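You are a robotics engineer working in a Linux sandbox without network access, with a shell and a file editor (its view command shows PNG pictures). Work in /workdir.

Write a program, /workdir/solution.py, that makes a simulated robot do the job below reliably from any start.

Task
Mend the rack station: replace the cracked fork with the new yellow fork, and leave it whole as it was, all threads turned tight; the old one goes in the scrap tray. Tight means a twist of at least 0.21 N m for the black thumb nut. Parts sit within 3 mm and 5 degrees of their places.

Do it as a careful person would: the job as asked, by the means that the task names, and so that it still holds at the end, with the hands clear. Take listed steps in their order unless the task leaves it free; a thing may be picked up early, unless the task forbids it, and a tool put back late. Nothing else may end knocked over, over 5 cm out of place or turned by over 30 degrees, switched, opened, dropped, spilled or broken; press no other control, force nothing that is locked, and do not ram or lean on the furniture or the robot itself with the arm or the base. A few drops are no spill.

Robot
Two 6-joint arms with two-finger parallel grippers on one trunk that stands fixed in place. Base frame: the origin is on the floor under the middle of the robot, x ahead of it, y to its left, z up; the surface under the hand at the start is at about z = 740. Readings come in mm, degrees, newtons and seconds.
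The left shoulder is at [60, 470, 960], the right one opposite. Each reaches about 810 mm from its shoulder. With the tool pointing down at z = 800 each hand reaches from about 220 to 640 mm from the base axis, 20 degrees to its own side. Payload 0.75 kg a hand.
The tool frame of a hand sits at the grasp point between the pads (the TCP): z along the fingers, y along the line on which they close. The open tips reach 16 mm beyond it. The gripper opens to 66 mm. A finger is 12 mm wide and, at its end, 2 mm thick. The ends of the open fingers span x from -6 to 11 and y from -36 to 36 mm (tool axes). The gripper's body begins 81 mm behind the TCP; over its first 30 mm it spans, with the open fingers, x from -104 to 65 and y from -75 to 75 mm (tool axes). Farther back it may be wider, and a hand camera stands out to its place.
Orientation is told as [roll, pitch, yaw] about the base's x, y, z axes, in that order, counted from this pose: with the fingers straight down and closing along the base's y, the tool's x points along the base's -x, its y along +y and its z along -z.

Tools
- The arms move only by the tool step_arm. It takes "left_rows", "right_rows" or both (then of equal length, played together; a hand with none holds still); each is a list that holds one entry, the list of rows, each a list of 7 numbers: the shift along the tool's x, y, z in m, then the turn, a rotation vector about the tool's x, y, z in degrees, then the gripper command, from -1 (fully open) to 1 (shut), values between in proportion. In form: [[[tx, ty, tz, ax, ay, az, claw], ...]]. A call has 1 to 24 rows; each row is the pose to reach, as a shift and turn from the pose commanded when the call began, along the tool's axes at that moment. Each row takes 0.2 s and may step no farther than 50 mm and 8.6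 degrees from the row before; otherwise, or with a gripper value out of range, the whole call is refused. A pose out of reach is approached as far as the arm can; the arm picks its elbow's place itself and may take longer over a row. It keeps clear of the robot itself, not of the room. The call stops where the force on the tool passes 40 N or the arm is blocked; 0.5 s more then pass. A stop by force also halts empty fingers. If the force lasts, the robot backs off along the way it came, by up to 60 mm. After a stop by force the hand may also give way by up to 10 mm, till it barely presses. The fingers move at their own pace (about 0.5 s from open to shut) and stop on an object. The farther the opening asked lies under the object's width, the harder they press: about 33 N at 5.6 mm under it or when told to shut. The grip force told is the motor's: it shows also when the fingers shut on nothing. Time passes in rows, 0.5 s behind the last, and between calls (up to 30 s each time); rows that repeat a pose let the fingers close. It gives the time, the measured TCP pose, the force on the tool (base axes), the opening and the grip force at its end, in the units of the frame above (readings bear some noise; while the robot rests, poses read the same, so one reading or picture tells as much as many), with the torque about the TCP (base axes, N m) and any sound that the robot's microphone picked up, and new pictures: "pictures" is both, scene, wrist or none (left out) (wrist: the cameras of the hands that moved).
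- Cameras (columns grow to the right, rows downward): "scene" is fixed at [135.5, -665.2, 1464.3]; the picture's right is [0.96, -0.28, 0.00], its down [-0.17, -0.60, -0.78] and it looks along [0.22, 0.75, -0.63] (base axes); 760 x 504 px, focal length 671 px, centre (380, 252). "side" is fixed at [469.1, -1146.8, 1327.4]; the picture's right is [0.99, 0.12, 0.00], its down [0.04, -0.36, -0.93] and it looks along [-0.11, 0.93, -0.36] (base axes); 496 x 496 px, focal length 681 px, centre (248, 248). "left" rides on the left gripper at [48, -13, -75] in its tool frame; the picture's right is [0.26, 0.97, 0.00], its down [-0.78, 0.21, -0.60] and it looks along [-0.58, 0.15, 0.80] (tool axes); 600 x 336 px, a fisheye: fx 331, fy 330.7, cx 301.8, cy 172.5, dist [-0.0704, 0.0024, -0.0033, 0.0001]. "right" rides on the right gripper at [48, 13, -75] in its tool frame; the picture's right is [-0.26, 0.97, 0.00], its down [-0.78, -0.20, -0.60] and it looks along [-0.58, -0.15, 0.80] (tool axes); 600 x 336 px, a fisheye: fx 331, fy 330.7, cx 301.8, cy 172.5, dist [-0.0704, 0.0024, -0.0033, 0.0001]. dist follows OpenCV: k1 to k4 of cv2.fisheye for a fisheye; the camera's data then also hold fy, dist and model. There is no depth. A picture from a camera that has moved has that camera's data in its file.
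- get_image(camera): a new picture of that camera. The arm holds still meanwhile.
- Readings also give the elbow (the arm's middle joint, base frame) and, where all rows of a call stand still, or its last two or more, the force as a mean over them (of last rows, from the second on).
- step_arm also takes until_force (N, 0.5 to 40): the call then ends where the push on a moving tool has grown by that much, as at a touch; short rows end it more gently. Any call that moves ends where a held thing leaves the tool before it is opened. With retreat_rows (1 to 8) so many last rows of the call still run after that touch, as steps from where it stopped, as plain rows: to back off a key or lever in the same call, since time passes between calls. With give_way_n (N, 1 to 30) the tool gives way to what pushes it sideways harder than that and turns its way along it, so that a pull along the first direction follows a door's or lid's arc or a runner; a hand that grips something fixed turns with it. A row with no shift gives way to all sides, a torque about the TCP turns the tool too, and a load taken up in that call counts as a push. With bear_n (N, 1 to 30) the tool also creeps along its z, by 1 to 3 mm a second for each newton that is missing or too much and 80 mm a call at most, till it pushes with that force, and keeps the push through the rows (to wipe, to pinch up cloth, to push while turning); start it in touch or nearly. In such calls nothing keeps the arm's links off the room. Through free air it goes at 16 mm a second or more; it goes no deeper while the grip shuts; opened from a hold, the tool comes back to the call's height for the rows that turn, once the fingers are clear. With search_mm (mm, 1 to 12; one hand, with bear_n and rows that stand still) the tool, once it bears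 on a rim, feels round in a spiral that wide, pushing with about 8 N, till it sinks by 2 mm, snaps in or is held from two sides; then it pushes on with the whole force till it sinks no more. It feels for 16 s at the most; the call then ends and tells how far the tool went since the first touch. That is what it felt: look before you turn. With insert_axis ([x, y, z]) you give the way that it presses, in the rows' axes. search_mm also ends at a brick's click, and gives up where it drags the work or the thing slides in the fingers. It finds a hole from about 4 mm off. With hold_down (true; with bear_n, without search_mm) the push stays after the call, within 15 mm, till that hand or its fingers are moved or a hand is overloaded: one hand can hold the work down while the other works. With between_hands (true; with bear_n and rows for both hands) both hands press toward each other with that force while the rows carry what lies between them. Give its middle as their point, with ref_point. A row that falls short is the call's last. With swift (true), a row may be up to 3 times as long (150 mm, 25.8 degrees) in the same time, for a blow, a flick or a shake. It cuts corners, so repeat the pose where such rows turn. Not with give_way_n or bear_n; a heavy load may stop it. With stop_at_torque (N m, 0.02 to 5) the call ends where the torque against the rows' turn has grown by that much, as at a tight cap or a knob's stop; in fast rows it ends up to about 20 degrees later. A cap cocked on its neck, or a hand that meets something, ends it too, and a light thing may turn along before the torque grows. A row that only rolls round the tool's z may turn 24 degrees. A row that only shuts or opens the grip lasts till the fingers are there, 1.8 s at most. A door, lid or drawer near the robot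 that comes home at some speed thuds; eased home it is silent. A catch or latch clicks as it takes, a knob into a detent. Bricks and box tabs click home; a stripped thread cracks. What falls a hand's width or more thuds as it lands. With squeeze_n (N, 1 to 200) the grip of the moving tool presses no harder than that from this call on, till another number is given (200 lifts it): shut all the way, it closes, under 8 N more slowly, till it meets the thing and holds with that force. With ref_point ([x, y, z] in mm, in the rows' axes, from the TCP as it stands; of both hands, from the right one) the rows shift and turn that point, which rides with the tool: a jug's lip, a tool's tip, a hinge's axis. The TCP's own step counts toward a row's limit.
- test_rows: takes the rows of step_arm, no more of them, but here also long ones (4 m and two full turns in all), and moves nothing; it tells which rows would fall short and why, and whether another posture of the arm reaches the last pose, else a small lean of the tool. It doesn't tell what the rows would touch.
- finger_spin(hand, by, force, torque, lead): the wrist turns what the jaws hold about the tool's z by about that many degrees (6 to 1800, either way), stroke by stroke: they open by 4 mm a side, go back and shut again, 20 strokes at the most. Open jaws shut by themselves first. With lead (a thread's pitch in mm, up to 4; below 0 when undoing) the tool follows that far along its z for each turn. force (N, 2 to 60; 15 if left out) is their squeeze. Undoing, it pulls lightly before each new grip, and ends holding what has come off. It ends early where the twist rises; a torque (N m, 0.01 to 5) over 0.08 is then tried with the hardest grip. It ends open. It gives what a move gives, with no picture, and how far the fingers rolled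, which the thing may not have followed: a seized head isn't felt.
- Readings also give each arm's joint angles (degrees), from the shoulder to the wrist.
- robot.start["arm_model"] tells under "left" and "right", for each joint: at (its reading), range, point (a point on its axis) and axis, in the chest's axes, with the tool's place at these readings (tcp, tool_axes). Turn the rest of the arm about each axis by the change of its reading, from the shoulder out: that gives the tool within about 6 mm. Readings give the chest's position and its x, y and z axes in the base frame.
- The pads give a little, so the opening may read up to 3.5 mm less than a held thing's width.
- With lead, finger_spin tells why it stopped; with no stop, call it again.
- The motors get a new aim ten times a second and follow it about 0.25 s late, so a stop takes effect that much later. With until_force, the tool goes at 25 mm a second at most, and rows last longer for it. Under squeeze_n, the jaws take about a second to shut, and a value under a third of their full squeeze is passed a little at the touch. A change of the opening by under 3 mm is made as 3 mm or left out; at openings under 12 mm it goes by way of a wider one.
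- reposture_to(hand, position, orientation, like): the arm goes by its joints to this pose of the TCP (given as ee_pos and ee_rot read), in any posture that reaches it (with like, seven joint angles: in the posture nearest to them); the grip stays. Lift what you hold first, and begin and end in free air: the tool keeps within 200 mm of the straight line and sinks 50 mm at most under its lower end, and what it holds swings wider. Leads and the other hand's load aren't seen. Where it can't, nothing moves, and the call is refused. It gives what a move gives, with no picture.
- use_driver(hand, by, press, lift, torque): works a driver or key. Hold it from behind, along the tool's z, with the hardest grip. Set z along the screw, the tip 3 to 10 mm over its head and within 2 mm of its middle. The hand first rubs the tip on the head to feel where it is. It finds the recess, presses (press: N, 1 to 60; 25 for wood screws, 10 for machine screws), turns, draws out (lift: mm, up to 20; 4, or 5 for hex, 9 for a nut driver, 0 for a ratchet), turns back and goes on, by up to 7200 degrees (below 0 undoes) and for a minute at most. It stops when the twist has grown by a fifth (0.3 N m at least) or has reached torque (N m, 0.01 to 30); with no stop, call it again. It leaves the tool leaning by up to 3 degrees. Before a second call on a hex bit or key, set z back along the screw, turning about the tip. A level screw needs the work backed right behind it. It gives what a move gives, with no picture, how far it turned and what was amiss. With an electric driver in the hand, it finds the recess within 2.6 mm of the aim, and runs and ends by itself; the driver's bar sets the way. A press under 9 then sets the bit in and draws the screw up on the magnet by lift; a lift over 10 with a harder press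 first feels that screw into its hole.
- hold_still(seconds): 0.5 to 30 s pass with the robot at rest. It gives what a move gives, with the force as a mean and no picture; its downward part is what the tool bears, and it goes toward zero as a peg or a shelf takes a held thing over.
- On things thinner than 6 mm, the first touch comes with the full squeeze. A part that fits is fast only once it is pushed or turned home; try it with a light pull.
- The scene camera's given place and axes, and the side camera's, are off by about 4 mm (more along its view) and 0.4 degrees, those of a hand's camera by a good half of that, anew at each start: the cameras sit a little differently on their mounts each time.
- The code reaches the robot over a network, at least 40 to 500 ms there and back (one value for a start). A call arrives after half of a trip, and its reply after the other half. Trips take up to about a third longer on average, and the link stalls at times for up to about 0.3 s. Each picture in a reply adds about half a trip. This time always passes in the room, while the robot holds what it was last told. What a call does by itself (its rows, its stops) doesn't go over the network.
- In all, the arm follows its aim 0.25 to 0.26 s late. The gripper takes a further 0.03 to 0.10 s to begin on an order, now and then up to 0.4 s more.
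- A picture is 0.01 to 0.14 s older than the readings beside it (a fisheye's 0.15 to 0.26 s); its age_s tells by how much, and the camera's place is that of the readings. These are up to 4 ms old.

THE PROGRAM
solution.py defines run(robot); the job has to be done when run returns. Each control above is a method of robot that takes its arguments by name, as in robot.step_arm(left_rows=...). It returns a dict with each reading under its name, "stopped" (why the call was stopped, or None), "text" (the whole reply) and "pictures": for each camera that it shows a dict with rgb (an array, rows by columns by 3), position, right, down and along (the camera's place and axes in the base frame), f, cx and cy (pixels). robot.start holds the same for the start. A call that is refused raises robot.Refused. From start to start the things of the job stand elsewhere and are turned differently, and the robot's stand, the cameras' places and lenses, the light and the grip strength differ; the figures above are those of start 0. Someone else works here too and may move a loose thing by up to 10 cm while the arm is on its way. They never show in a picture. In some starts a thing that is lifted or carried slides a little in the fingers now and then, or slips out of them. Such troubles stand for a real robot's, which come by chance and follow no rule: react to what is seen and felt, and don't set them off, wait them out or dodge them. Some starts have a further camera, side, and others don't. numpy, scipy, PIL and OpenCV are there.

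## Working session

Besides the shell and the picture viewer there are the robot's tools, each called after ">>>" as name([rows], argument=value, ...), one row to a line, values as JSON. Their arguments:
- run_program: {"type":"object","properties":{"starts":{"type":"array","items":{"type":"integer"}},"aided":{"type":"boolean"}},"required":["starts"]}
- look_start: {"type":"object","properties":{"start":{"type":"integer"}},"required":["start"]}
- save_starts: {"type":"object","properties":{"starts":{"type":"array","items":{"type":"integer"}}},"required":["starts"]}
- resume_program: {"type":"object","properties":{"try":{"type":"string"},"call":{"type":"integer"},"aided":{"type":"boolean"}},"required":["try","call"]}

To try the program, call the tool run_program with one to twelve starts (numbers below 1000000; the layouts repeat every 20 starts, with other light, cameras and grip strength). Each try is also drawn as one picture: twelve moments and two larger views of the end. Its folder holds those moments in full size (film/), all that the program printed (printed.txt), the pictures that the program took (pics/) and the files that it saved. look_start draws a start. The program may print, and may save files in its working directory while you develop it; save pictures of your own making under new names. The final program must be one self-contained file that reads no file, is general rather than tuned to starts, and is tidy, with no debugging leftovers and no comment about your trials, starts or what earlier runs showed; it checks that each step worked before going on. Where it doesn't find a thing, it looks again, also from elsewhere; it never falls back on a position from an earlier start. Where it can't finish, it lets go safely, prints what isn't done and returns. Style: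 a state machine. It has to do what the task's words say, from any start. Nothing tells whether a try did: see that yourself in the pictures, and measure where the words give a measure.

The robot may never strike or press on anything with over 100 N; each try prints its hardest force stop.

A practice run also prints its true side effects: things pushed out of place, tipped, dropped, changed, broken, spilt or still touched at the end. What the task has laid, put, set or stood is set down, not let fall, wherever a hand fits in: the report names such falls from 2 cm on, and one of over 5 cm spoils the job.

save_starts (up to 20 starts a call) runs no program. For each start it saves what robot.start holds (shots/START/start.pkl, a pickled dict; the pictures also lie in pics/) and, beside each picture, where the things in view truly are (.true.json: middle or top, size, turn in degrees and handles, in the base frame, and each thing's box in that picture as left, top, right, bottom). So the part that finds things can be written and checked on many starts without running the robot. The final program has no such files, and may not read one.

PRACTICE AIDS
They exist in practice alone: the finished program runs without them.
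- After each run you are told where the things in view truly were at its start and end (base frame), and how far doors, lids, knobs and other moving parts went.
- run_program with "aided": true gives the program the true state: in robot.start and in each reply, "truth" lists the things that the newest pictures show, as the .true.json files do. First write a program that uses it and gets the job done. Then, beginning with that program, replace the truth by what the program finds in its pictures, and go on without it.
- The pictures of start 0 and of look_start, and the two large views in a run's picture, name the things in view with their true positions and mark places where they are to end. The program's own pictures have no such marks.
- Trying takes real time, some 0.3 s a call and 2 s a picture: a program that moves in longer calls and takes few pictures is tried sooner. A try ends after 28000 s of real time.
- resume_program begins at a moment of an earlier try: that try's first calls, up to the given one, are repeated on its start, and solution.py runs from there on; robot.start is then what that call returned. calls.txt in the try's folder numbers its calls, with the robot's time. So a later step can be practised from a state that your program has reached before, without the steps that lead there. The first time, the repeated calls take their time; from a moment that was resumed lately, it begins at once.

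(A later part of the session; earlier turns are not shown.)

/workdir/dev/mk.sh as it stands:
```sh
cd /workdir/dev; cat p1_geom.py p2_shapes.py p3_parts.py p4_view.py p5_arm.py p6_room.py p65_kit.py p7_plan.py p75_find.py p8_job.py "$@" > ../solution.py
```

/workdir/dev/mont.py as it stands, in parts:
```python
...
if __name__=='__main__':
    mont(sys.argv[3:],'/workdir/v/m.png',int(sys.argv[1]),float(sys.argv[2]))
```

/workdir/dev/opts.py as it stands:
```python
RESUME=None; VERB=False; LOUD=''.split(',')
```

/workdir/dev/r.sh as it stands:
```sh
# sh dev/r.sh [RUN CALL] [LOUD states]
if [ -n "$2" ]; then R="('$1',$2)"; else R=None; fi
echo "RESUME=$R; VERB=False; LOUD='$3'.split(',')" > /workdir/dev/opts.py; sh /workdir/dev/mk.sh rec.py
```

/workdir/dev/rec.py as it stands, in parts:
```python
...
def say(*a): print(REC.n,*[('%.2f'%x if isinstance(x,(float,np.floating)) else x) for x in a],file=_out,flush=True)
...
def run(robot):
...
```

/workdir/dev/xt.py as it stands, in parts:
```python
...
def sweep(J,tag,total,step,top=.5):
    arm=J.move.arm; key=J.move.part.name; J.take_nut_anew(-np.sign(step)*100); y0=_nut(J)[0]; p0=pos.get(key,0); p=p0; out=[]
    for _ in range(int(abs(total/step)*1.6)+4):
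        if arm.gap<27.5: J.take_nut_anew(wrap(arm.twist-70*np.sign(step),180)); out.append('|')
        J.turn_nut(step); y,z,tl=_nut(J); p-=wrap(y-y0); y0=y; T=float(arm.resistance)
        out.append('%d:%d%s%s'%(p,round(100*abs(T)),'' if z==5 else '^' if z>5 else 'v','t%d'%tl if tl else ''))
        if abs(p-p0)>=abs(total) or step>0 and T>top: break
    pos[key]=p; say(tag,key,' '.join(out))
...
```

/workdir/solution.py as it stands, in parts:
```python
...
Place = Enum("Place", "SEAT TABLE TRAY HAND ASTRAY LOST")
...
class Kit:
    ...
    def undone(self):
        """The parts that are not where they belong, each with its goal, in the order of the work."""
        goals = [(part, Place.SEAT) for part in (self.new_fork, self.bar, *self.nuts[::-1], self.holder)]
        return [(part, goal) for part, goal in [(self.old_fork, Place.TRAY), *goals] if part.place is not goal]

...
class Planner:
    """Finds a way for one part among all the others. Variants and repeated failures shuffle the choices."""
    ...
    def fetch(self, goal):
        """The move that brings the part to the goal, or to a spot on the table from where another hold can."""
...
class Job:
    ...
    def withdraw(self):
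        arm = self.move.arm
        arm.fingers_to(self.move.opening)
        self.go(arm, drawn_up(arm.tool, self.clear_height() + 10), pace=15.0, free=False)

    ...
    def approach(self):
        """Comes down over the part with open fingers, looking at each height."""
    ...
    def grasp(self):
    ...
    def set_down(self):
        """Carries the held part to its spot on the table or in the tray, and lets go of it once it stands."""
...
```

>>> run_program(starts=[100,101,102,103,104,105,106,107,108,109])

```text
start 100: the program ran to its end; ended at 1453 s after 687 calls; force stops 0; side effects: none; picture: runs/052_start100/film.png
truly, at the start (base frame, mm): yellow fork middle [335.0, 98.0, 747.0], turned 46.0 degrees; clamp bar middle [455.0, -10.0, 830.0], turned -90.0 degrees; empty tool holder middle [395.0, -10.0, 831.0], turned -90.0 degrees; black thumb nut middle [455.0, 38.0, 845.0], turned -90.0 degrees; black thumb nut middle [455.0, -58.0, 845.0], turned -90.0 degrees; cracked fork middle [425.0, -10.0, 817.0], turned -90.0 degrees; fork scrap top [440.0, -210.0, 744.0], turned -90.0 degrees; scrap tray middle [440.0, -210.0, 752.0], turned -90.0 degrees; flange disc middle [355.0, -380.0, 744.0], turned -90.0 degrees; long sanding strip middle [460.0, -380.0, 763.0], turned 0.0 degrees; long sanding strip middle [460.0, -418.0, 763.0], turned 0.0 degrees; long sanding strip middle [460.0, -456.0, 763.0], turned 0.0 degrees; flange disc middle [355.0, -470.0, 744.0], turned -90.0 degrees; long strip rack middle [460.0, -475.0, 747.0], turned -90.0 degrees; long sanding strip middle [460.0, -494.0, 763.0], turned 0.0 degrees; rack station leaflet middle [637.0, -10.0, 873.0], turned -90.0 degrees
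truly, at the end (base frame, mm): yellow fork middle [425.0, -10.0, 817.0], turned -90.0 degrees; clamp bar middle [455.0, -11.0, 830.0], turned -90.0 degrees; empty tool holder middle [395.0, -10.0, 831.0], turned -90.0 degrees; black thumb nut middle [455.0, 38.0, 845.0], turned -92.0 degrees; black thumb nut middle [455.0, -58.0, 846.0], turned 27.0 degrees; cracked fork middle [437.0, -209.0, 751.0], turned -90.0 degrees; fork scrap top [440.0, -210.0, 744.0], turned -90.0 degrees; flange disc middle [355.0, -380.0, 744.0], turned -90.0 degrees; flange disc middle [355.0, -470.0, 744.0], turned -90.0 degrees; long sanding strip middle [460.0, -380.0, 763.0], turned 0.0 degrees; long sanding strip middle [460.0, -418.0, 763.0], turned 0.0 degrees; slotted hub middle [345.0, -560.0, 758.0], turned -90.0 degrees; scrap tray middle [440.0, -210.0, 752.0], turned -90.0 degrees; long sanding strip middle [460.0, -456.0, 763.0], turned 0.0 degrees; long sanding strip middle [460.0, -494.0, 763.0], turned 0.0 degrees; long strip rack middle [460.0, -475.0, 747.0], turned -90.0 degrees

start 101: the program ran to its end; ended at 1242 s after 707 calls; force stops 0; side effects: none; picture: runs/052_start101/film.png
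truly, at the start (base frame, mm): yellow fork middle [364.0, 124.0, 747.0], turned 131.0 degrees; clamp bar middle [455.0, -10.0, 830.0], turned -90.0 degrees; empty tool holder middle [395.0, -10.0, 831.0], turned -90.0 degrees; black thumb nut middle [455.0, 38.0, 845.0], turned -90.0 degrees; black thumb nut middle [455.0, -58.0, 845.0], turned -90.0 degrees; cracked fork middle [425.0, -10.0, 817.0], turned -90.0 degrees; fork scrap top [440.0, -210.0, 744.0], turned -90.0 degrees; scrap tray middle [440.0, -210.0, 752.0], turned -90.0 degrees; rack station leaflet middle [637.0, -10.0, 873.0], turned -90.0 degrees; flange disc middle [355.0, -380.0, 744.0], turned -90.0 degrees; long sanding strip middle [460.0, -380.0, 763.0], turned 0.0 degrees; long sanding strip middle [460.0, -418.0, 763.0], turned 0.0 degrees
truly, at the end (base frame, mm): yellow fork middle [425.0, -11.0, 817.0], turned -89.0 degrees; clamp bar middle [454.0, -10.0, 830.0], turned -90.0 degrees; empty tool holder middle [396.0, -11.0, 831.0], turned -89.0 degrees; black thumb nut middle [455.0, 38.0, 845.0], turned -44.0 degrees; black thumb nut middle [455.0, -58.0, 845.0], turned 35.0 degrees; cracked fork middle [439.0, -209.0, 751.0], turned -89.0 degrees; fork scrap top [439.0, -212.0, 744.0], turned -90.0 degrees; flange disc middle [355.0, -380.0, 744.0], turned -90.0 degrees; flange disc middle [355.0, -470.0, 744.0], turned -90.0 degrees; long sanding strip middle [460.0, -380.0, 763.0], turned 0.0 degrees; long sanding strip middle [460.0, -418.0, 763.0], turned 0.0 degrees; slotted hub middle [345.0, -560.0, 758.0], turned -90.0 degrees; long sanding strip middle [460.0, -456.0, 763.0], turned 0.0 degrees; scrap tray middle [439.0, -212.0, 752.0], turned -90.0 degrees; long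 sanding strip middle [460.0, -494.0, 763.0], turned 0.0 degrees; long strip rack middle [460.0, -475.0, 747.0], turned -90.0 degrees

start 102: the program ran to its end; ended at 1283 s after 678 calls; force stops 0; side effects: none; picture: runs/052_start102/film.png
truly, at the start (base frame, mm): yellow fork middle [291.0, -58.0, 747.0], turned -166.0 degrees; clamp bar middle [455.0, 40.0, 830.0], turned -90.0 degrees; empty tool holder middle [395.0, 40.0, 831.0], turned -90.0 degrees; black thumb nut middle [455.0, 88.0, 845.0], turned -90.0 degrees; black thumb nut middle [455.0, -8.0, 845.0], turned -90.0 degrees; cracked fork middle [425.0, 40.0, 817.0], turned -90.0 degrees; fork scrap top [440.0, -160.0, 744.0], turned -90.0 degrees; scrap tray middle [440.0, -160.0, 752.0], turned -90.0 degrees; rack station leaflet middle [638.0, 57.0, 873.0], turned -90.0 degrees; flange disc middle [355.0, -330.0, 744.0], turned -90.0 degrees; long sanding strip middle [460.0, -330.0, 763.0], turned 0.0 degrees; long sanding strip middle [460.0, -368.0, 763.0], turned 0.0 degrees; long sanding strip middle [460.0, -406.0, 763.0], turned 0.0 degrees; flange disc middle [355.0, -420.0, 744.0], turned -90.0 degrees; long strip rack middle [460.0, -425.0, 747.0], turned -90.0 degrees; long sanding strip middle [460.0, -444.0, 763.0], turned 0.0 degrees
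truly, at the end (base frame, mm): yellow fork middle [425.0, 40.0, 817.0], turned -90.0 degrees; clamp bar middle [456.0, 39.0, 830.0], turned -90.0 degrees; empty tool holder middle [396.0, 40.0, 831.0], turned -91.0 degrees; black thumb nut middle [455.0, 88.0, 845.0], turned -38.0 degrees; black thumb nut middle [455.0, -8.0, 845.0], turned 56.0 degrees; cracked fork middle [437.0, -158.0, 751.0], turned -89.0 degrees; fork scrap top [440.0, -160.0, 744.0], turned -90.0 degrees; flange disc middle [355.0, -330.0, 744.0], turned -90.0 degrees; flange disc middle [355.0, -420.0, 744.0], turned -90.0 degrees; slotted hub middle [345.0, -510.0, 758.0], turned -90.0 degrees; long sanding strip middle [460.0, -330.0, 763.0], turned 0.0 degrees; long sanding strip middle [460.0, -368.0, 763.0], turned 0.0 degrees; long sanding strip middle [460.0, -406.0, 763.0], turned 0.0 degrees; long sanding strip middle [460.0, -444.0, 763.0], turned 0.0 degrees; long strip rack middle [460.0, -425.0, 747.0], turned -90.0 degrees; long sanding strip middle [460.0, -482.0, 763.0], turned 0.0 degrees
lower_on: the clamp bar has left the hand

start 103: the program ran to its end; ended at 1536 s after 718 calls; force stops 0; side effects: none; picture: runs/052_start103/film.png
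truly, at the start (base frame, mm): yellow fork middle [359.0, 84.0, 747.0], turned -91.0 degrees; clamp bar middle [455.0, -60.0, 830.0], turned -90.0 degrees; empty tool holder middle [395.0, -60.0, 831.0], turned -90.0 degrees; black thumb nut middle [455.0, -12.0, 845.0], turned -90.0 degrees; black thumb nut middle [455.0, -108.0, 845.0], turned -90.0 degrees; cracked fork middle [425.0, -60.0, 817.0], turned -90.0 degrees; fork scrap top [440.0, -260.0, 744.0], turned -90.0 degrees; rack station leaflet middle [637.0, -60.0, 873.0], turned -90.0 degrees; scrap tray middle [440.0, -260.0, 752.0], turned -90.0 degrees; flange disc middle [355.0, -430.0, 744.0], turned -90.0 degrees; long sanding strip middle [460.0, -430.0, 763.0], turned 0.0 degrees
truly, at the end (base frame, mm): yellow fork middle [425.0, -60.0, 817.0], turned -90.0 degrees; clamp bar middle [456.0, -61.0, 830.0], turned -90.0 degrees; empty tool holder middle [396.0, -60.0, 831.0], turned -90.0 degrees; black thumb nut middle [455.0, -12.0, 845.0], turned 3.0 degrees; black thumb nut middle [455.0, -108.0, 846.0], turned 41.0 degrees; cracked fork middle [437.0, -259.0, 751.0], turned -90.0 degrees; fork scrap top [440.0, -260.0, 744.0], turned -90.0 degrees; flange disc middle [355.0, -430.0, 744.0], turned -90.0 degrees; scrap tray middle [440.0, -260.0, 752.0], turned -90.0 degrees; long sanding strip middle [460.0, -430.0, 763.0], turned 0.0 degrees; flange disc middle [355.0, -520.0, 744.0], turned -90.0 degrees; long sanding strip middle [460.0, -468.0, 763.0], turned 0.0 degrees; long sanding strip middle [460.0, -506.0, 763.0], turned 0.0 degrees; slotted hub middle [345.0, -610.0, 758.0], turned -90.0 degrees; long sanding strip middle [460.0, -544.0, 763.0], turned 0.0 degrees; long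 strip rack middle [460.0, -525.0, 747.0], turned -90.0 degrees
set_down: the left nut has left the hand

start 104: the program ran to its end; ended at 1213 s after 656 calls; force stops 0; side effects: none; picture: runs/052_start104/film.png
truly, at the start (base frame, mm): yellow fork middle [355.0, 196.0, 747.0], turned 100.0 degrees; clamp bar middle [405.0, -10.0, 830.0], turned -90.0 degrees; empty tool holder middle [345.0, -10.0, 831.0], turned -90.0 degrees; black thumb nut middle [405.0, 38.0, 845.0], turned -90.0 degrees; black thumb nut middle [405.0, -58.0, 845.0], turned -90.0 degrees; cracked fork middle [375.0, -10.0, 817.0], turned -90.0 degrees; fork scrap top [390.0, -210.0, 744.0], turned -90.0 degrees; scrap tray middle [390.0, -210.0, 752.0], turned -90.0 degrees; rack station leaflet middle [587.0, -10.0, 873.0], turned -90.0 degrees; flange disc middle [305.0, -380.0, 744.0], turned -90.0 degrees; long sanding strip middle [410.0, -380.0, 763.0], turned 0.0 degrees
truly, at the end (base frame, mm): yellow fork middle [375.0, -10.0, 817.0], turned -90.0 degrees; clamp bar middle [406.0, -9.0, 830.0], turned -90.0 degrees; empty tool holder middle [346.0, -10.0, 831.0], turned -90.0 degrees; black thumb nut middle [405.0, 38.0, 845.0], turned -41.0 degrees; black thumb nut middle [405.0, -58.0, 845.0], turned 8.0 degrees; cracked fork middle [387.0, -207.0, 751.0], turned -90.0 degrees; fork scrap top [390.0, -210.0, 744.0], turned -90.0 degrees; flange disc middle [305.0, -380.0, 744.0], turned -90.0 degrees; long sanding strip middle [410.0, -380.0, 763.0], turned 0.0 degrees; flange disc middle [305.0, -470.0, 744.0], turned -90.0 degrees; long sanding strip middle [410.0, -418.0, 763.0], turned 0.0 degrees; long sanding strip middle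 [410.0, -456.0, 763.0], turned 0.0 degrees; scrap tray middle [390.0, -210.0, 752.0], turned -90.0 degrees; long sanding strip middle [410.0, -494.0, 763.0], turned 0.0 degrees; slotted hub middle [295.0, -560.0, 758.0], turned -90.0 degrees; long strip rack middle [410.0, -475.0, 747.0], turned -90.0 degrees

start 105: the program ran to its end; ended at 1326 s after 677 calls; force stops 0; side effects: none; picture: runs/052_start105/film.png
truly, at the start (base frame, mm): yellow fork middle [348.0, 30.0, 747.0], turned -92.0 degrees; clamp bar middle [455.0, -60.0, 830.0], turned -90.0 degrees; empty tool holder middle [395.0, -60.0, 831.0], turned -90.0 degrees; black thumb nut middle [455.0, -12.0, 845.0], turned -90.0 degrees; black thumb nut middle [455.0, -108.0, 845.0], turned -90.0 degrees; cracked fork middle [425.0, -60.0, 817.0], turned -90.0 degrees; fork scrap top [440.0, -260.0, 744.0], turned -90.0 degrees; scrap tray middle [440.0, -260.0, 752.0], turned -90.0 degrees; rack station leaflet middle [637.0, -60.0, 873.0], turned -90.0 degrees; long sanding strip middle [460.0, -430.0, 763.0], turned 0.0 degrees; flange disc middle [355.0, -430.0, 744.0], turned -90.0 degrees; long sanding strip middle [460.0, -468.0, 763.0], turned 0.0 degrees; long sanding strip middle [460.0, -506.0, 763.0], turned 0.0 degrees; flange disc middle [355.0, -520.0, 744.0], turned -90.0 degrees
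truly, at the end (base frame, mm): yellow fork middle [425.0, -60.0, 817.0], turned -90.0 degrees; clamp bar middle [456.0, -60.0, 830.0], turned -90.0 degrees; empty tool holder middle [395.0, -59.0, 831.0], turned -90.0 degrees; black thumb nut middle [455.0, -12.0, 846.0], turned 127.0 degrees; black thumb nut middle [455.0, -108.0, 845.0], turned -96.0 degrees; cracked fork middle [436.0, -260.0, 751.0], turned -90.0 degrees; fork scrap top [440.0, -260.0, 744.0], turned -90.0 degrees; flange disc middle [355.0, -430.0, 744.0], turned -90.0 degrees; scrap tray middle [440.0, -260.0, 752.0], turned -90.0 degrees; flange disc middle [355.0, -520.0, 744.0], turned -90.0 degrees; long sanding strip middle [460.0, -430.0, 763.0], turned 0.0 degrees; long sanding strip middle [460.0, -468.0, 763.0], turned 0.0 degrees; long sanding strip middle [460.0, -506.0, 763.0], turned 0.0 degrees; slotted hub middle [345.0, -610.0, 758.0], turned -90.0 degrees; long sanding strip middle [460.0, -544.0, 763.0], turned 0.0 degrees; long strip rack middle [460.0, -525.0, 747.0], turned -90.0 degrees
approach: the right nut is not where it was

start 106: the program ran to its end; ended at 1357 s after 710 calls; force stops 0; side effects: none; picture: runs/052_start106/film.png
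truly, at the start (base frame, mm): yellow fork middle [417.0, 292.0, 747.0], turned -12.0 degrees; clamp bar middle [455.0, 90.0, 830.0], turned -90.0 degrees; empty tool holder middle [395.0, 90.0, 831.0], turned -90.0 degrees; black thumb nut middle [455.0, 138.0, 845.0], turned -90.0 degrees; black thumb nut middle [455.0, 42.0, 845.0], turned -90.0 degrees; cracked fork middle [425.0, 90.0, 817.0], turned -90.0 degrees; fork scrap top [440.0, -110.0, 744.0], turned -90.0 degrees; scrap tray middle [440.0, -110.0, 752.0], turned -90.0 degrees; flange disc middle [355.0, -280.0, 744.0], turned -90.0 degrees; long sanding strip middle [460.0, -280.0, 763.0], turned 0.0 degrees; long sanding strip middle [460.0, -318.0, 763.0], turned 0.0 degrees; long sanding strip middle [460.0, -356.0, 763.0], turned 0.0 degrees; rack station leaflet middle [637.0, 90.0, 873.0], turned -90.0 degrees; flange disc middle [355.0, -370.0, 744.0], turned -90.0 degrees; long strip rack middle [460.0, -375.0, 747.0], turned -90.0 degrees; long sanding strip middle [460.0, -394.0, 763.0], turned 0.0 degrees
truly, at the end (base frame, mm): yellow fork middle [425.0, 90.0, 817.0], turned -90.0 degrees; clamp bar middle [455.0, 89.0, 830.0], turned -90.0 degrees; empty tool holder middle [396.0, 90.0, 831.0], turned -91.0 degrees; black thumb nut middle [455.0, 138.0, 845.0], turned -64.0 degrees; black thumb nut middle [455.0, 42.0, 846.0], turned 16.0 degrees; cracked fork middle [439.0, -108.0, 751.0], turned -75.0 degrees; fork scrap top [440.0, -110.0, 744.0], turned -90.0 degrees; flange disc middle [355.0, -370.0, 744.0], turned -90.0 degrees; flange disc middle [355.0, -280.0, 744.0], turned -90.0 degrees; slotted hub middle [345.0, -460.0, 758.0], turned -90.0 degrees; long sanding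 strip middle [460.0, -318.0, 763.0], turned 0.0 degrees; long sanding strip middle [460.0, -356.0, 763.0], turned 0.0 degrees; long sanding strip middle [460.0, -280.0, 763.0], turned 0.0 degrees; long sanding strip middle [460.0, -394.0, 763.0], turned 0.0 degrees; long sanding strip middle [460.0, -432.0, 763.0], turned 0.0 degrees; long strip rack middle [460.0, -375.0, 747.0], turned -90.0 degrees
approach: the cracked fork is not where it was

start 107: the program ran to its end; ended at 1170 s after 631 calls; force stops 0; side effects: none; picture: runs/052_start107/film.png
truly, at the start (base frame, mm): yellow fork middle [398.0, 127.0, 747.0], turned -159.0 degrees; clamp bar middle [455.0, -60.0, 830.0], turned -90.0 degrees; empty tool holder middle [395.0, -60.0, 831.0], turned -90.0 degrees; black thumb nut middle [455.0, -12.0, 845.0], turned -90.0 degrees; black thumb nut middle [455.0, -108.0, 845.0], turned -90.0 degrees; cracked fork middle [425.0, -60.0, 817.0], turned -90.0 degrees; fork scrap top [351.0, -102.0, 744.0], turned -177.0 degrees; scrap tray middle [351.0, -102.0, 752.0], turned -177.0 degrees; rack station leaflet middle [606.0, -107.0, 873.0], turned -89.0 degrees; flange disc middle [355.0, -430.0, 744.0], turned -90.0 degrees; long sanding strip middle [460.0, -430.0, 763.0], turned 0.0 degrees; long sanding strip middle [460.0, -468.0, 763.0], turned 0.0 degrees
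truly, at the end (base frame, mm): yellow fork middle [425.0, -61.0, 817.0], turned -89.0 degrees; clamp bar middle [455.0, -61.0, 830.0], turned -89.0 degrees; empty tool holder middle [395.0, -61.0, 831.0], turned -90.0 degrees; black thumb nut middle [455.0, -12.0, 845.0], turned -6.0 degrees; black thumb nut middle [455.0, -108.0, 846.0], turned -32.0 degrees; cracked fork middle [351.0, -96.0, 751.0], turned -150.0 degrees; fork scrap top [351.0, -102.0, 744.0], turned -177.0 degrees; flange disc middle [355.0, -430.0, 744.0], turned -90.0 degrees; long sanding strip middle [460.0, -430.0, 763.0], turned 0.0 degrees; flange disc middle [355.0, -520.0, 744.0], turned -90.0 degrees; long sanding strip middle [460.0, -468.0, 763.0], turned 0.0 degrees; scrap tray middle [351.0, -102.0, 752.0], turned -177.0 degrees; long sanding strip middle [460.0, -506.0, 763.0], turned 0.0 degrees; slotted hub middle [345.0, -610.0, 758.0], turned -90.0 degrees; long sanding strip middle [460.0, -544.0, 763.0], turned 0.0 degrees; long strip rack middle [460.0, -525.0, 747.0], turned -90.0 degrees

start 108: the program ran to its end; ended at 1274 s after 697 calls; force stops 0; side effects: none; picture: runs/052_start108/film.png
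truly, at the start (base frame, mm): yellow fork middle [399.0, 42.0, 747.0], turned -124.0 degrees; clamp bar middle [405.0, -110.0, 830.0], turned -90.0 degrees; empty tool holder middle [345.0, -110.0, 831.0], turned -90.0 degrees; black thumb nut middle [405.0, -62.0, 845.0], turned -90.0 degrees; black thumb nut middle [405.0, -158.0, 845.0], turned -90.0 degrees; cracked fork middle [375.0, -110.0, 817.0], turned -90.0 degrees; fork scrap top [390.0, -310.0, 744.0], turned -90.0 degrees; scrap tray middle [390.0, -310.0, 752.0], turned -90.0 degrees; rack station leaflet middle [587.0, -110.0, 873.0], turned -90.0 degrees; long sanding strip middle [410.0, -480.0, 763.0], turned 0.0 degrees; flange disc middle [305.0, -480.0, 744.0], turned -90.0 degrees; long sanding strip middle [410.0, -518.0, 763.0], turned 0.0 degrees; long sanding strip middle [410.0, -556.0, 763.0], turned 0.0 degrees
truly, at the end (base frame, mm): yellow fork middle [375.0, -110.0, 817.0], turned -91.0 degrees; clamp bar middle [406.0, -111.0, 830.0], turned -90.0 degrees; empty tool holder middle [345.0, -109.0, 831.0], turned -92.0 degrees; black thumb nut middle [405.0, -62.0, 845.0], turned -54.0 degrees; black thumb nut middle [405.0, -158.0, 846.0], turned -58.0 degrees; cracked fork middle [388.0, -308.0, 751.0], turned -90.0 degrees; fork scrap top [390.0, -310.0, 744.0], turned -90.0 degrees; scrap tray middle [390.0, -310.0, 752.0], turned -90.0 degrees; flange disc middle [305.0, -480.0, 744.0], turned -90.0 degrees; long sanding strip middle [410.0, -480.0, 763.0], turned 0.0 degrees; long sanding strip middle [410.0, -518.0, 763.0], turned 0.0 degrees; flange disc middle [305.0, -570.0, 744.0], turned -90.0 degrees; long sanding strip middle [410.0, -556.0, 763.0], turned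 0.0 degrees; long strip rack middle [410.0, -575.0, 747.0], turned -90.0 degrees; long sanding strip middle [410.0, -594.0, 763.0], turned 0.0 degrees; slotted hub middle [295.0, -660.0, 758.0], turned -90.0 degrees
lower_on: the right nut has left the hand

start 109: the program ran to its end; ended at 1388 s after 645 calls; force stops 0; side effects: none; picture: runs/052_start109/film.png
truly, at the start (base frame, mm): yellow fork middle [360.0, 143.0, 747.0], turned -91.0 degrees; clamp bar middle [405.0, -10.0, 830.0], turned -90.0 degrees; empty tool holder middle [345.0, -10.0, 831.0], turned -90.0 degrees; black thumb nut middle [405.0, 38.0, 845.0], turned -90.0 degrees; black thumb nut middle [405.0, -58.0, 845.0], turned -90.0 degrees; cracked fork middle [375.0, -10.0, 817.0], turned -90.0 degrees; fork scrap top [390.0, -210.0, 744.0], turned -90.0 degrees; scrap tray middle [390.0, -210.0, 752.0], turned -90.0 degrees; long sanding strip middle [410.0, -380.0, 763.0], turned 0.0 degrees; rack station leaflet middle [587.0, -10.0, 873.0], turned -90.0 degrees; flange disc middle [305.0, -380.0, 744.0], turned -90.0 degrees; long sanding strip middle [410.0, -418.0, 763.0], turned 0.0 degrees; long sanding strip middle [410.0, -456.0, 763.0], turned 0.0 degrees; long strip rack middle [410.0, -475.0, 747.0], turned -90.0 degrees; flange disc middle [305.0, -470.0, 744.0], turned -90.0 degrees; long sanding strip middle [410.0, -494.0, 763.0], turned 0.0 degrees
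truly, at the end (base frame, mm): yellow fork middle [375.0, -11.0, 817.0], turned -90.0 degrees; clamp bar middle [406.0, -11.0, 830.0], turned -90.0 degrees; empty tool holder middle [345.0, -11.0, 831.0], turned -90.0 degrees; black thumb nut middle [405.0, 38.0, 845.0], turned -37.0 degrees; black thumb nut middle [405.0, -58.0, 846.0], turned 19.0 degrees; cracked fork middle [382.0, -211.0, 751.0], turned -90.0 degrees; fork scrap top [390.0, -210.0, 744.0], turned -90.0 degrees; flange disc middle [305.0, -380.0, 744.0], turned -90.0 degrees; long sanding strip middle [410.0, -380.0, 763.0], turned 0.0 degrees; flange disc middle [305.0, -470.0, 744.0], turned -90.0 degrees; long sanding strip middle [410.0, -418.0, 763.0], turned 0.0 degrees; long sanding strip middle [410.0, -456.0, 763.0], turned 0.0 degrees; scrap tray middle [390.0, -210.0, 752.0], turned -90.0 degrees; long sanding strip middle [410.0, -494.0, 763.0], turned 0.0 degrees; slotted hub middle [295.0, -560.0, 758.0], turned -90.0 degrees; long strip rack middle [410.0, -475.0, 747.0], turned -90.0 degrees
```

```bash
cd /workdir && cp solution.py dev/final_052.py && ls runs/052_start100 runs/052_start100/film | head -50 && ls runs/052_start100/pics | wc -l && tail -25 runs/052_start100/calls.txt | cut -c1-260; for s in 100 101 102 103 104 105 106 107 108 109; do echo "== $s: $(cat runs/052_start$s/printed.txt)"; done
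```

```text
runs/052_start100:
calls.txt
film
film.png
pics
printed.txt
solution.py

runs/052_start100/film:
00_0s.png
01_51s.png
02_88s.png
03_146s.png
04_237s.png
05_335s.png
06_519s.png
07_679s.png
08_839s.png
09_1035s.png
10_1215s.png
11_1453s.png
266
663 1398.5 s step_arm
664 1402.3 s step_arm
665 1402.6 s get_image
666 1405.7 s step_arm
667 1407.9 s step_arm
668 1410.3 s step_arm
669 1411.7 s step_arm
670 1414.2 s step_arm
671 1414.5 s get_image
672 1419.2 s step_arm
673 1420.8 s step_arm
674 1424.5 s step_arm
675 1426.1 s step_arm
676 1426.4 s get_image
677 1430.5 s step_arm
678 1432.1 s step_arm
679 1435.8 s step_arm
680 1437.4 s step_arm
681 1437.7 s get_image
682 1441.9 s step_arm
683 1443.5 s step_arm
684 1446.4 s step_arm
685 1448.0 s step_arm
686 1448.2 s get_image
687 1453.3 s step_arm
== 100: 
== 101: 
== 102: lower_on: the clamp bar has left the hand
== 103: set_down: the left nut has left the hand
== 104: 
== 105: approach: the right nut is not where it was
== 106: approach: the cracked fork is not where it was
== 107: 
== 108: lower_on: the right nut has left the hand
== 109: 
```

View /workdir/runs/052_start100/film.png

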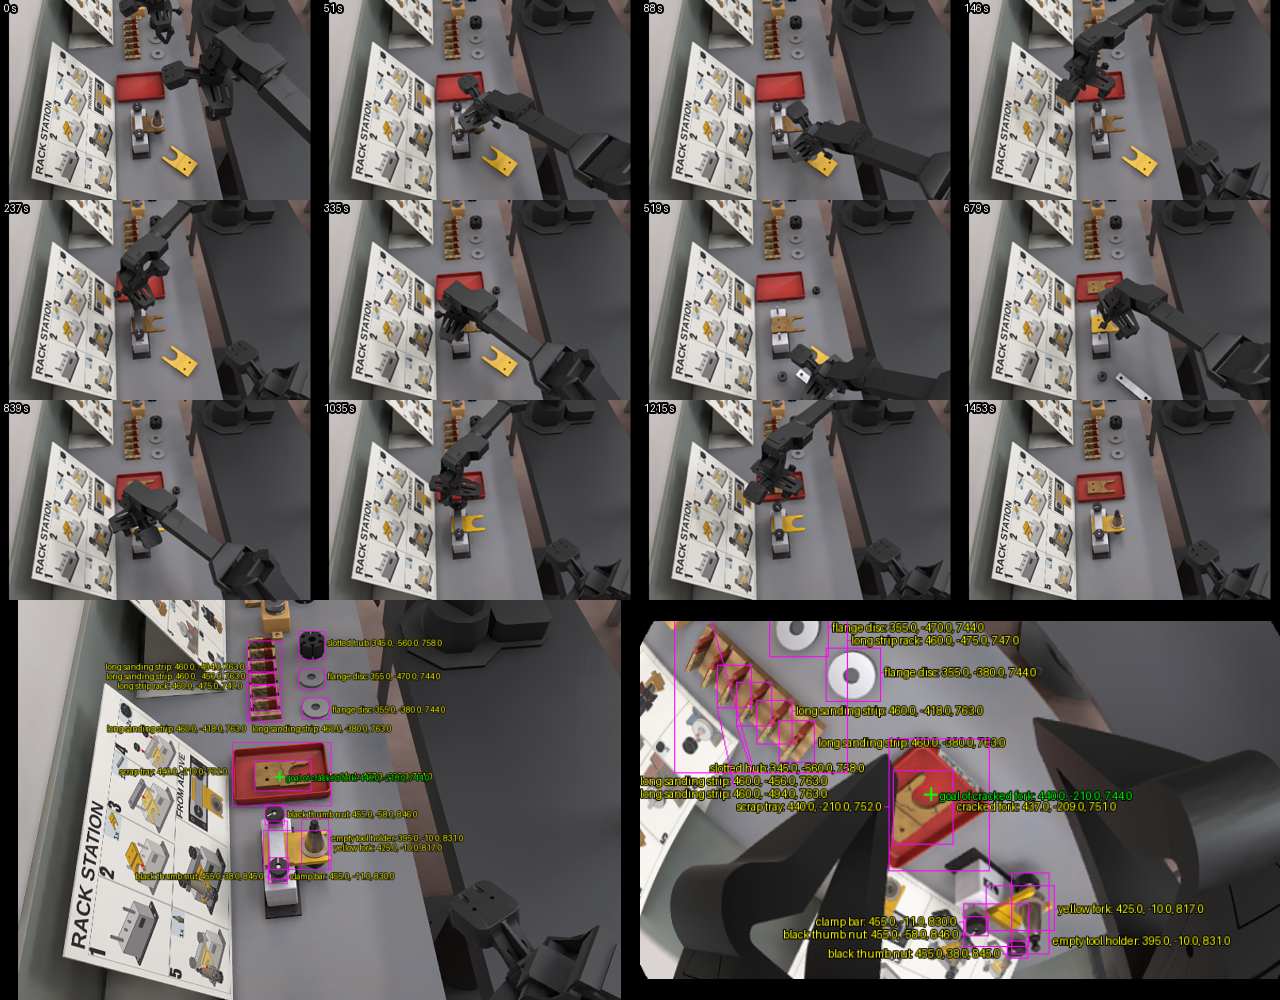

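```bash
cd /workdir && cat > dev/ends.py <<'E'
import sys,glob,cv2,numpy as np
tiles=[]
for d in sorted(glob.glob('/workdir/runs/%s_start*'%sys.argv[1])):
    im=cv2.imread(sorted(glob.glob(d+'/film/11_*'))[0]); h,w=im.shape[:2]
    t=cv2.resize(im[int(.08*h):int(.8*h),int(.22*w):int(.72*w)],(380,364),interpolation=cv2.INTER_AREA)
    cv2.putText(t,d.split('start')[1],(4,18),0,.6,(0,255,0),2); tiles.append(t)
while len(tiles)%4: tiles.append(np.zeros_like(tiles[0]))
cv2.imwrite('/workdir/v/m.png',np.vstack([np.hstack(tiles[i:i+4]) for i in range(0,len(tiles),4)]))
E
python dev/ends.py 052
```

```text
(no output)
```

View /workdir/v/m.png

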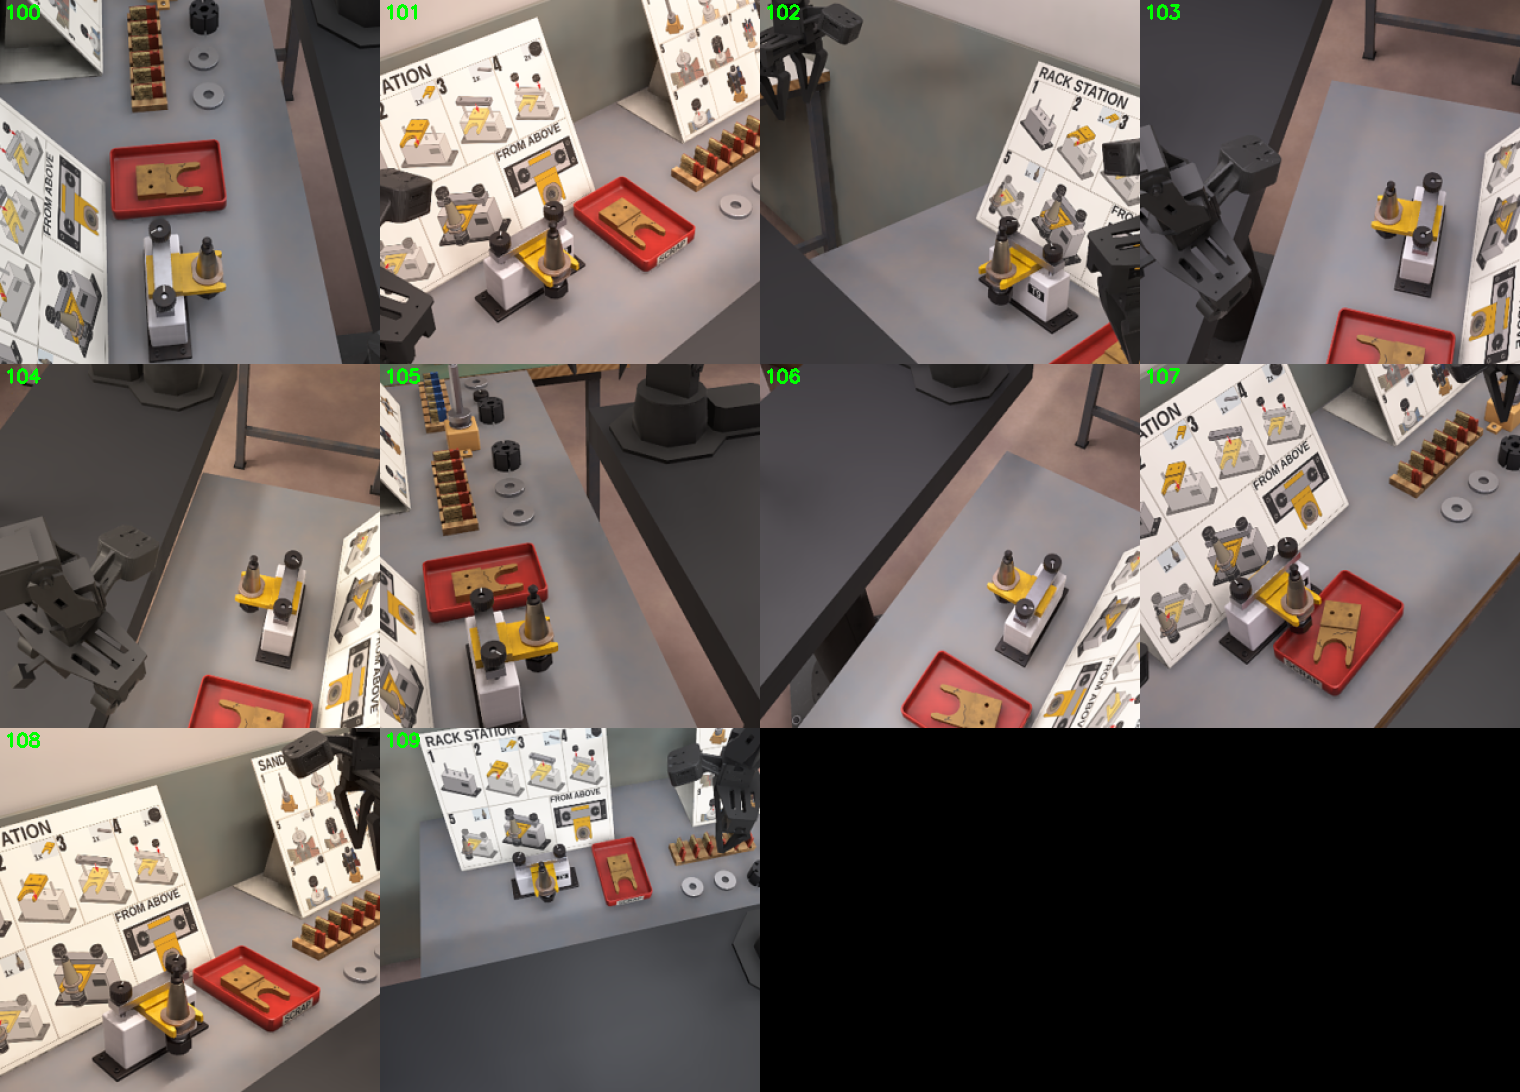

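```bash
cd /workdir && cat dev/xt.py; ls dev; grep -n "TW\|sweep" runs/048*/out.txt | head -20; tail -30 runs/048*/out.txt | cut -c1-250
```

```text
def _nut(J):
    p=J.move.part; y=(J.S0@p.seat)[1,3]
    t=min([t for t in REC.last['truth'] if 'thumb' in t['name']],key=lambda t:abs(t['centre'][1]-y)+abs(t['centre'][2]-846))
    b=[t for t in REC.last['truth'] if 'bar' in t['name']]
    return t['yaw'],int(t['centre'][2])-840,b[0]['tilt'] if b else -1
pos={}
def sweep(J,tag,total,step,top=.5):
    arm=J.move.arm; key=J.move.part.name; J.take_nut_anew(-np.sign(step)*100); y0=_nut(J)[0]; p0=pos.get(key,0); p=p0; out=[]
    for _ in range(int(abs(total/step)*1.6)+4):
        if arm.gap<27.5: J.take_nut_anew(wrap(arm.twist-70*np.sign(step),180)); out.append('|')
        J.turn_nut(step); y,z,tl=_nut(J); p-=wrap(y-y0); y0=y; T=float(arm.resistance)
        out.append('%d:%d%s%s'%(p,round(100*abs(T)),'' if z==5 else '^' if z>5 else 'v','t%d'%tl if tl else ''))
        if abs(p-p0)>=abs(total) or step>0 and T>top: break
    pos[key]=p; say(tag,key,' '.join(out))
def goto(J,nut):
    J.withdraw(); J.move=Planner(nut,J.kit,J.arms,J.station,J.ground).fetch(Place.TABLE); J.approach()
def zero(J):
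    """turn down to the 845.5 threshold, call that -18, back off to -50"""
    J.take_nut_anew(-150); n=0
    while _nut(J)[1]>6: J.turn_nut(60)
    while _nut(J)[1]>5 and n<60: J.turn_nut(8); n+=1
    say('zero',J.move.part.name,n,float(J.move.arm.resistance),_nut(J)); pos[J.move.part.name]=-14
    sweep(J,'back',36,-6)
ba0.py
bak
base.py
base0.py
cal1.pkl
calfinger.py
calfork.py
calh2.py
calholder.py
calstation.py
dr.sh
dry.py
ends.py
ev.sh
evalfind.py
evalset.py
final_052.py
hev.py
hev2.py
hev3.py
holder_items.pkl
hset.pkl
hset.py
ims.py
kin0.py
lint.py
mc.py
mk.sh
mkset.py
model0.py
mont.py
o.sh
old
opts.py
ov.py
p1_geom.py
p2_shapes.py
p3_parts.py
p4_view.py
p5_arm.py
p65_kit.py
p6_room.py
p75_find.py
p7_plan.py
p8_job.py
parmodel.py
pics.py
r.sh
rec.py
samp.py
samples.pkl
sev.pkl
sev.py
sev2.py
sev3.py
slips.py
sub.py
sv.py
t.py
tq.py
tr.py
vis0.py
worlds.pkl
x1.py
x2.py
xdrop.py
xdrop1.py
xh.py
xh2.py
xt.py
569   roll 8 got 7.9 T 0.07 e5 1.0 z 118.47 gap 28.20
572   gauge 0.81 83 h -0.95 saw -0.94
574   roll 8 got 7.2 T 0.07 e5 0.9 z 118.15 gap 28.90
575   roll 8 got 7.9 T 0.02 e5 1.0 z 118.05 gap 28.80
576   roll 8 got 8.0 T 0.06 e5 1.0 z 118.05 gap 28.80
577   roll 8 got 8.1 T 0.04 e5 0.9 z 117.95 gap 28.80
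578   roll 8 got 8.1 T 0.06 e5 0.8 z 118.05 gap 28.80
579   roll 8 got 8.1 T 0.07 e5 0.7 z 117.95 gap 28.80
579 zero the left nut 30 0.07 (-51.0, 5, 0)
582   gauge 0.69 84 h -1.11 saw -0.73
584   roll -6 got -5.2 T -0.05 e5 -0.3 z 119.15 gap 28.60
585   roll -6 got -6.1 T -0.08 e5 -0.2 z 119.25 gap 28.60
586   roll -6 got -5.7 T -0.05 e5 -0.5 z 119.25 gap 28.60
587   roll -6 got -6.3 T -0.07 e5 -0.2 z 119.25 gap 28.60
588   roll -6 got -5.8 T -0.07 e5 -0.4 z 119.25 gap 28.60
589   roll -6 got -6.3 T -0.09 e5 -0.1 z 119.25 gap 28.60
589 back the left nut -19:5^ -25:8^ -31:5^ -38:7^ -43:7^ -50:9^
591 == the right nut right grip [] ~0 590 SEAT -> TABLE [-79.2 -86.4] t=1232
614 zero the right nut 9 0.04 (38.0, 5, 0)
625 back the right nut -19:5^ -26:6^ -31:8^ -37:6^ -43:6^ -49:7^ -55:4^
647 B down the right nut -52:2^ -48:7^ -43:9^ -40:5^ -35:5^ -32:8^ -27:8^ -23:8^ -19:4^ -15:10^ -11:7 -7:8 -3:15 1:24 4:24 8:38 12:46
649 == the left nut left grip [] ~0 604 SEAT -> TABLE [ 21.3 134.1] t=1318
681 A up the left nut -89:10^ -129:8^ -169:9^ -209:5^ -249:8^ -290:6^ -329:10^ -369:7^ -409:8^ -449:8^ -489:5^
683 == the right nut right grip [] ~0 590 SEAT -> TABLE [-79.2 -86.4] t=1382
714 B up the right nut 9:5 6:4 3:4 0:8 -3:7 -6:9 -9:7 -12:13 -15:7^ -18:6^ -21:4^ -24:2^ -27:8^ -30:6^ -32:4^ -36:6^
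740 B down the right nut -31:10^ -26:8^ -22:6^ -16:8^ -11:6 -6:6 -1:6 4:8 9:7 14:11 19:7t1 23:10t1 29:9t1 33:6t1 39:6t1 43:9t1 49:10t1 54:15t1 58:22t1 63:23t1 68:19t1
763 B up the right nut 30:6t1 -10:7 -50:6^ -91:7^ -130:6^ -170:6^ -209:7^ -249:2^ -289:2^ -329:2^ -369:5^ -410:6^ -450:4^
783 B down the right nut -410:5^ -370:7^ -330:6^ -290:4^ -250:3^ -210:7^ -170:10^ -130:3^ -90:8^ -50:8^ -10:7
802 B down the right nut -3:9 6:5 13:9 21:8t1 30:7t1 37:6t1 46:11t1 53:11t1 61:23t1 68:27t1 69:6t1 73:32t1 80:40t1 85:40t1 88:46t1
802 END t=1555 setbacks 0 ['the tool holder']
```

```bash
cd /workdir && sh dev/r.sh "" "" "TIGHTEN" && cat dev/xt.py >> dev/opts.py && cat >> dev/opts.py <<'E'
def EXP(J):
    J.run(); say('JOB DONE',J.setbacks,[p.name for p,g in J.kit.undone()])
    global STATE
    J.move=Planner(J.kit.holder,J.kit,J.arms,J.station,J.ground).fetch(Place.TABLE)
    J.approach(); J.grasp(); J.set_down()
    for k,nut in enumerate(J.kit.nuts if int(REC.start['left_ee_pos'][0]*10)%2 else J.kit.nuts[::-1]):
        J.move=Planner(nut,J.kit,J.arms,J.station,J.ground).fetch(Place.TABLE); J.approach()
        if k==0: sweep(J,'PROBE on',2,1.5,top=.52)
        else: sweep(J,'PROBE off',12,-1.5)
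        J.withdraw()
E
sh dev/mk.sh rec.py
```

```text
(no output)
```

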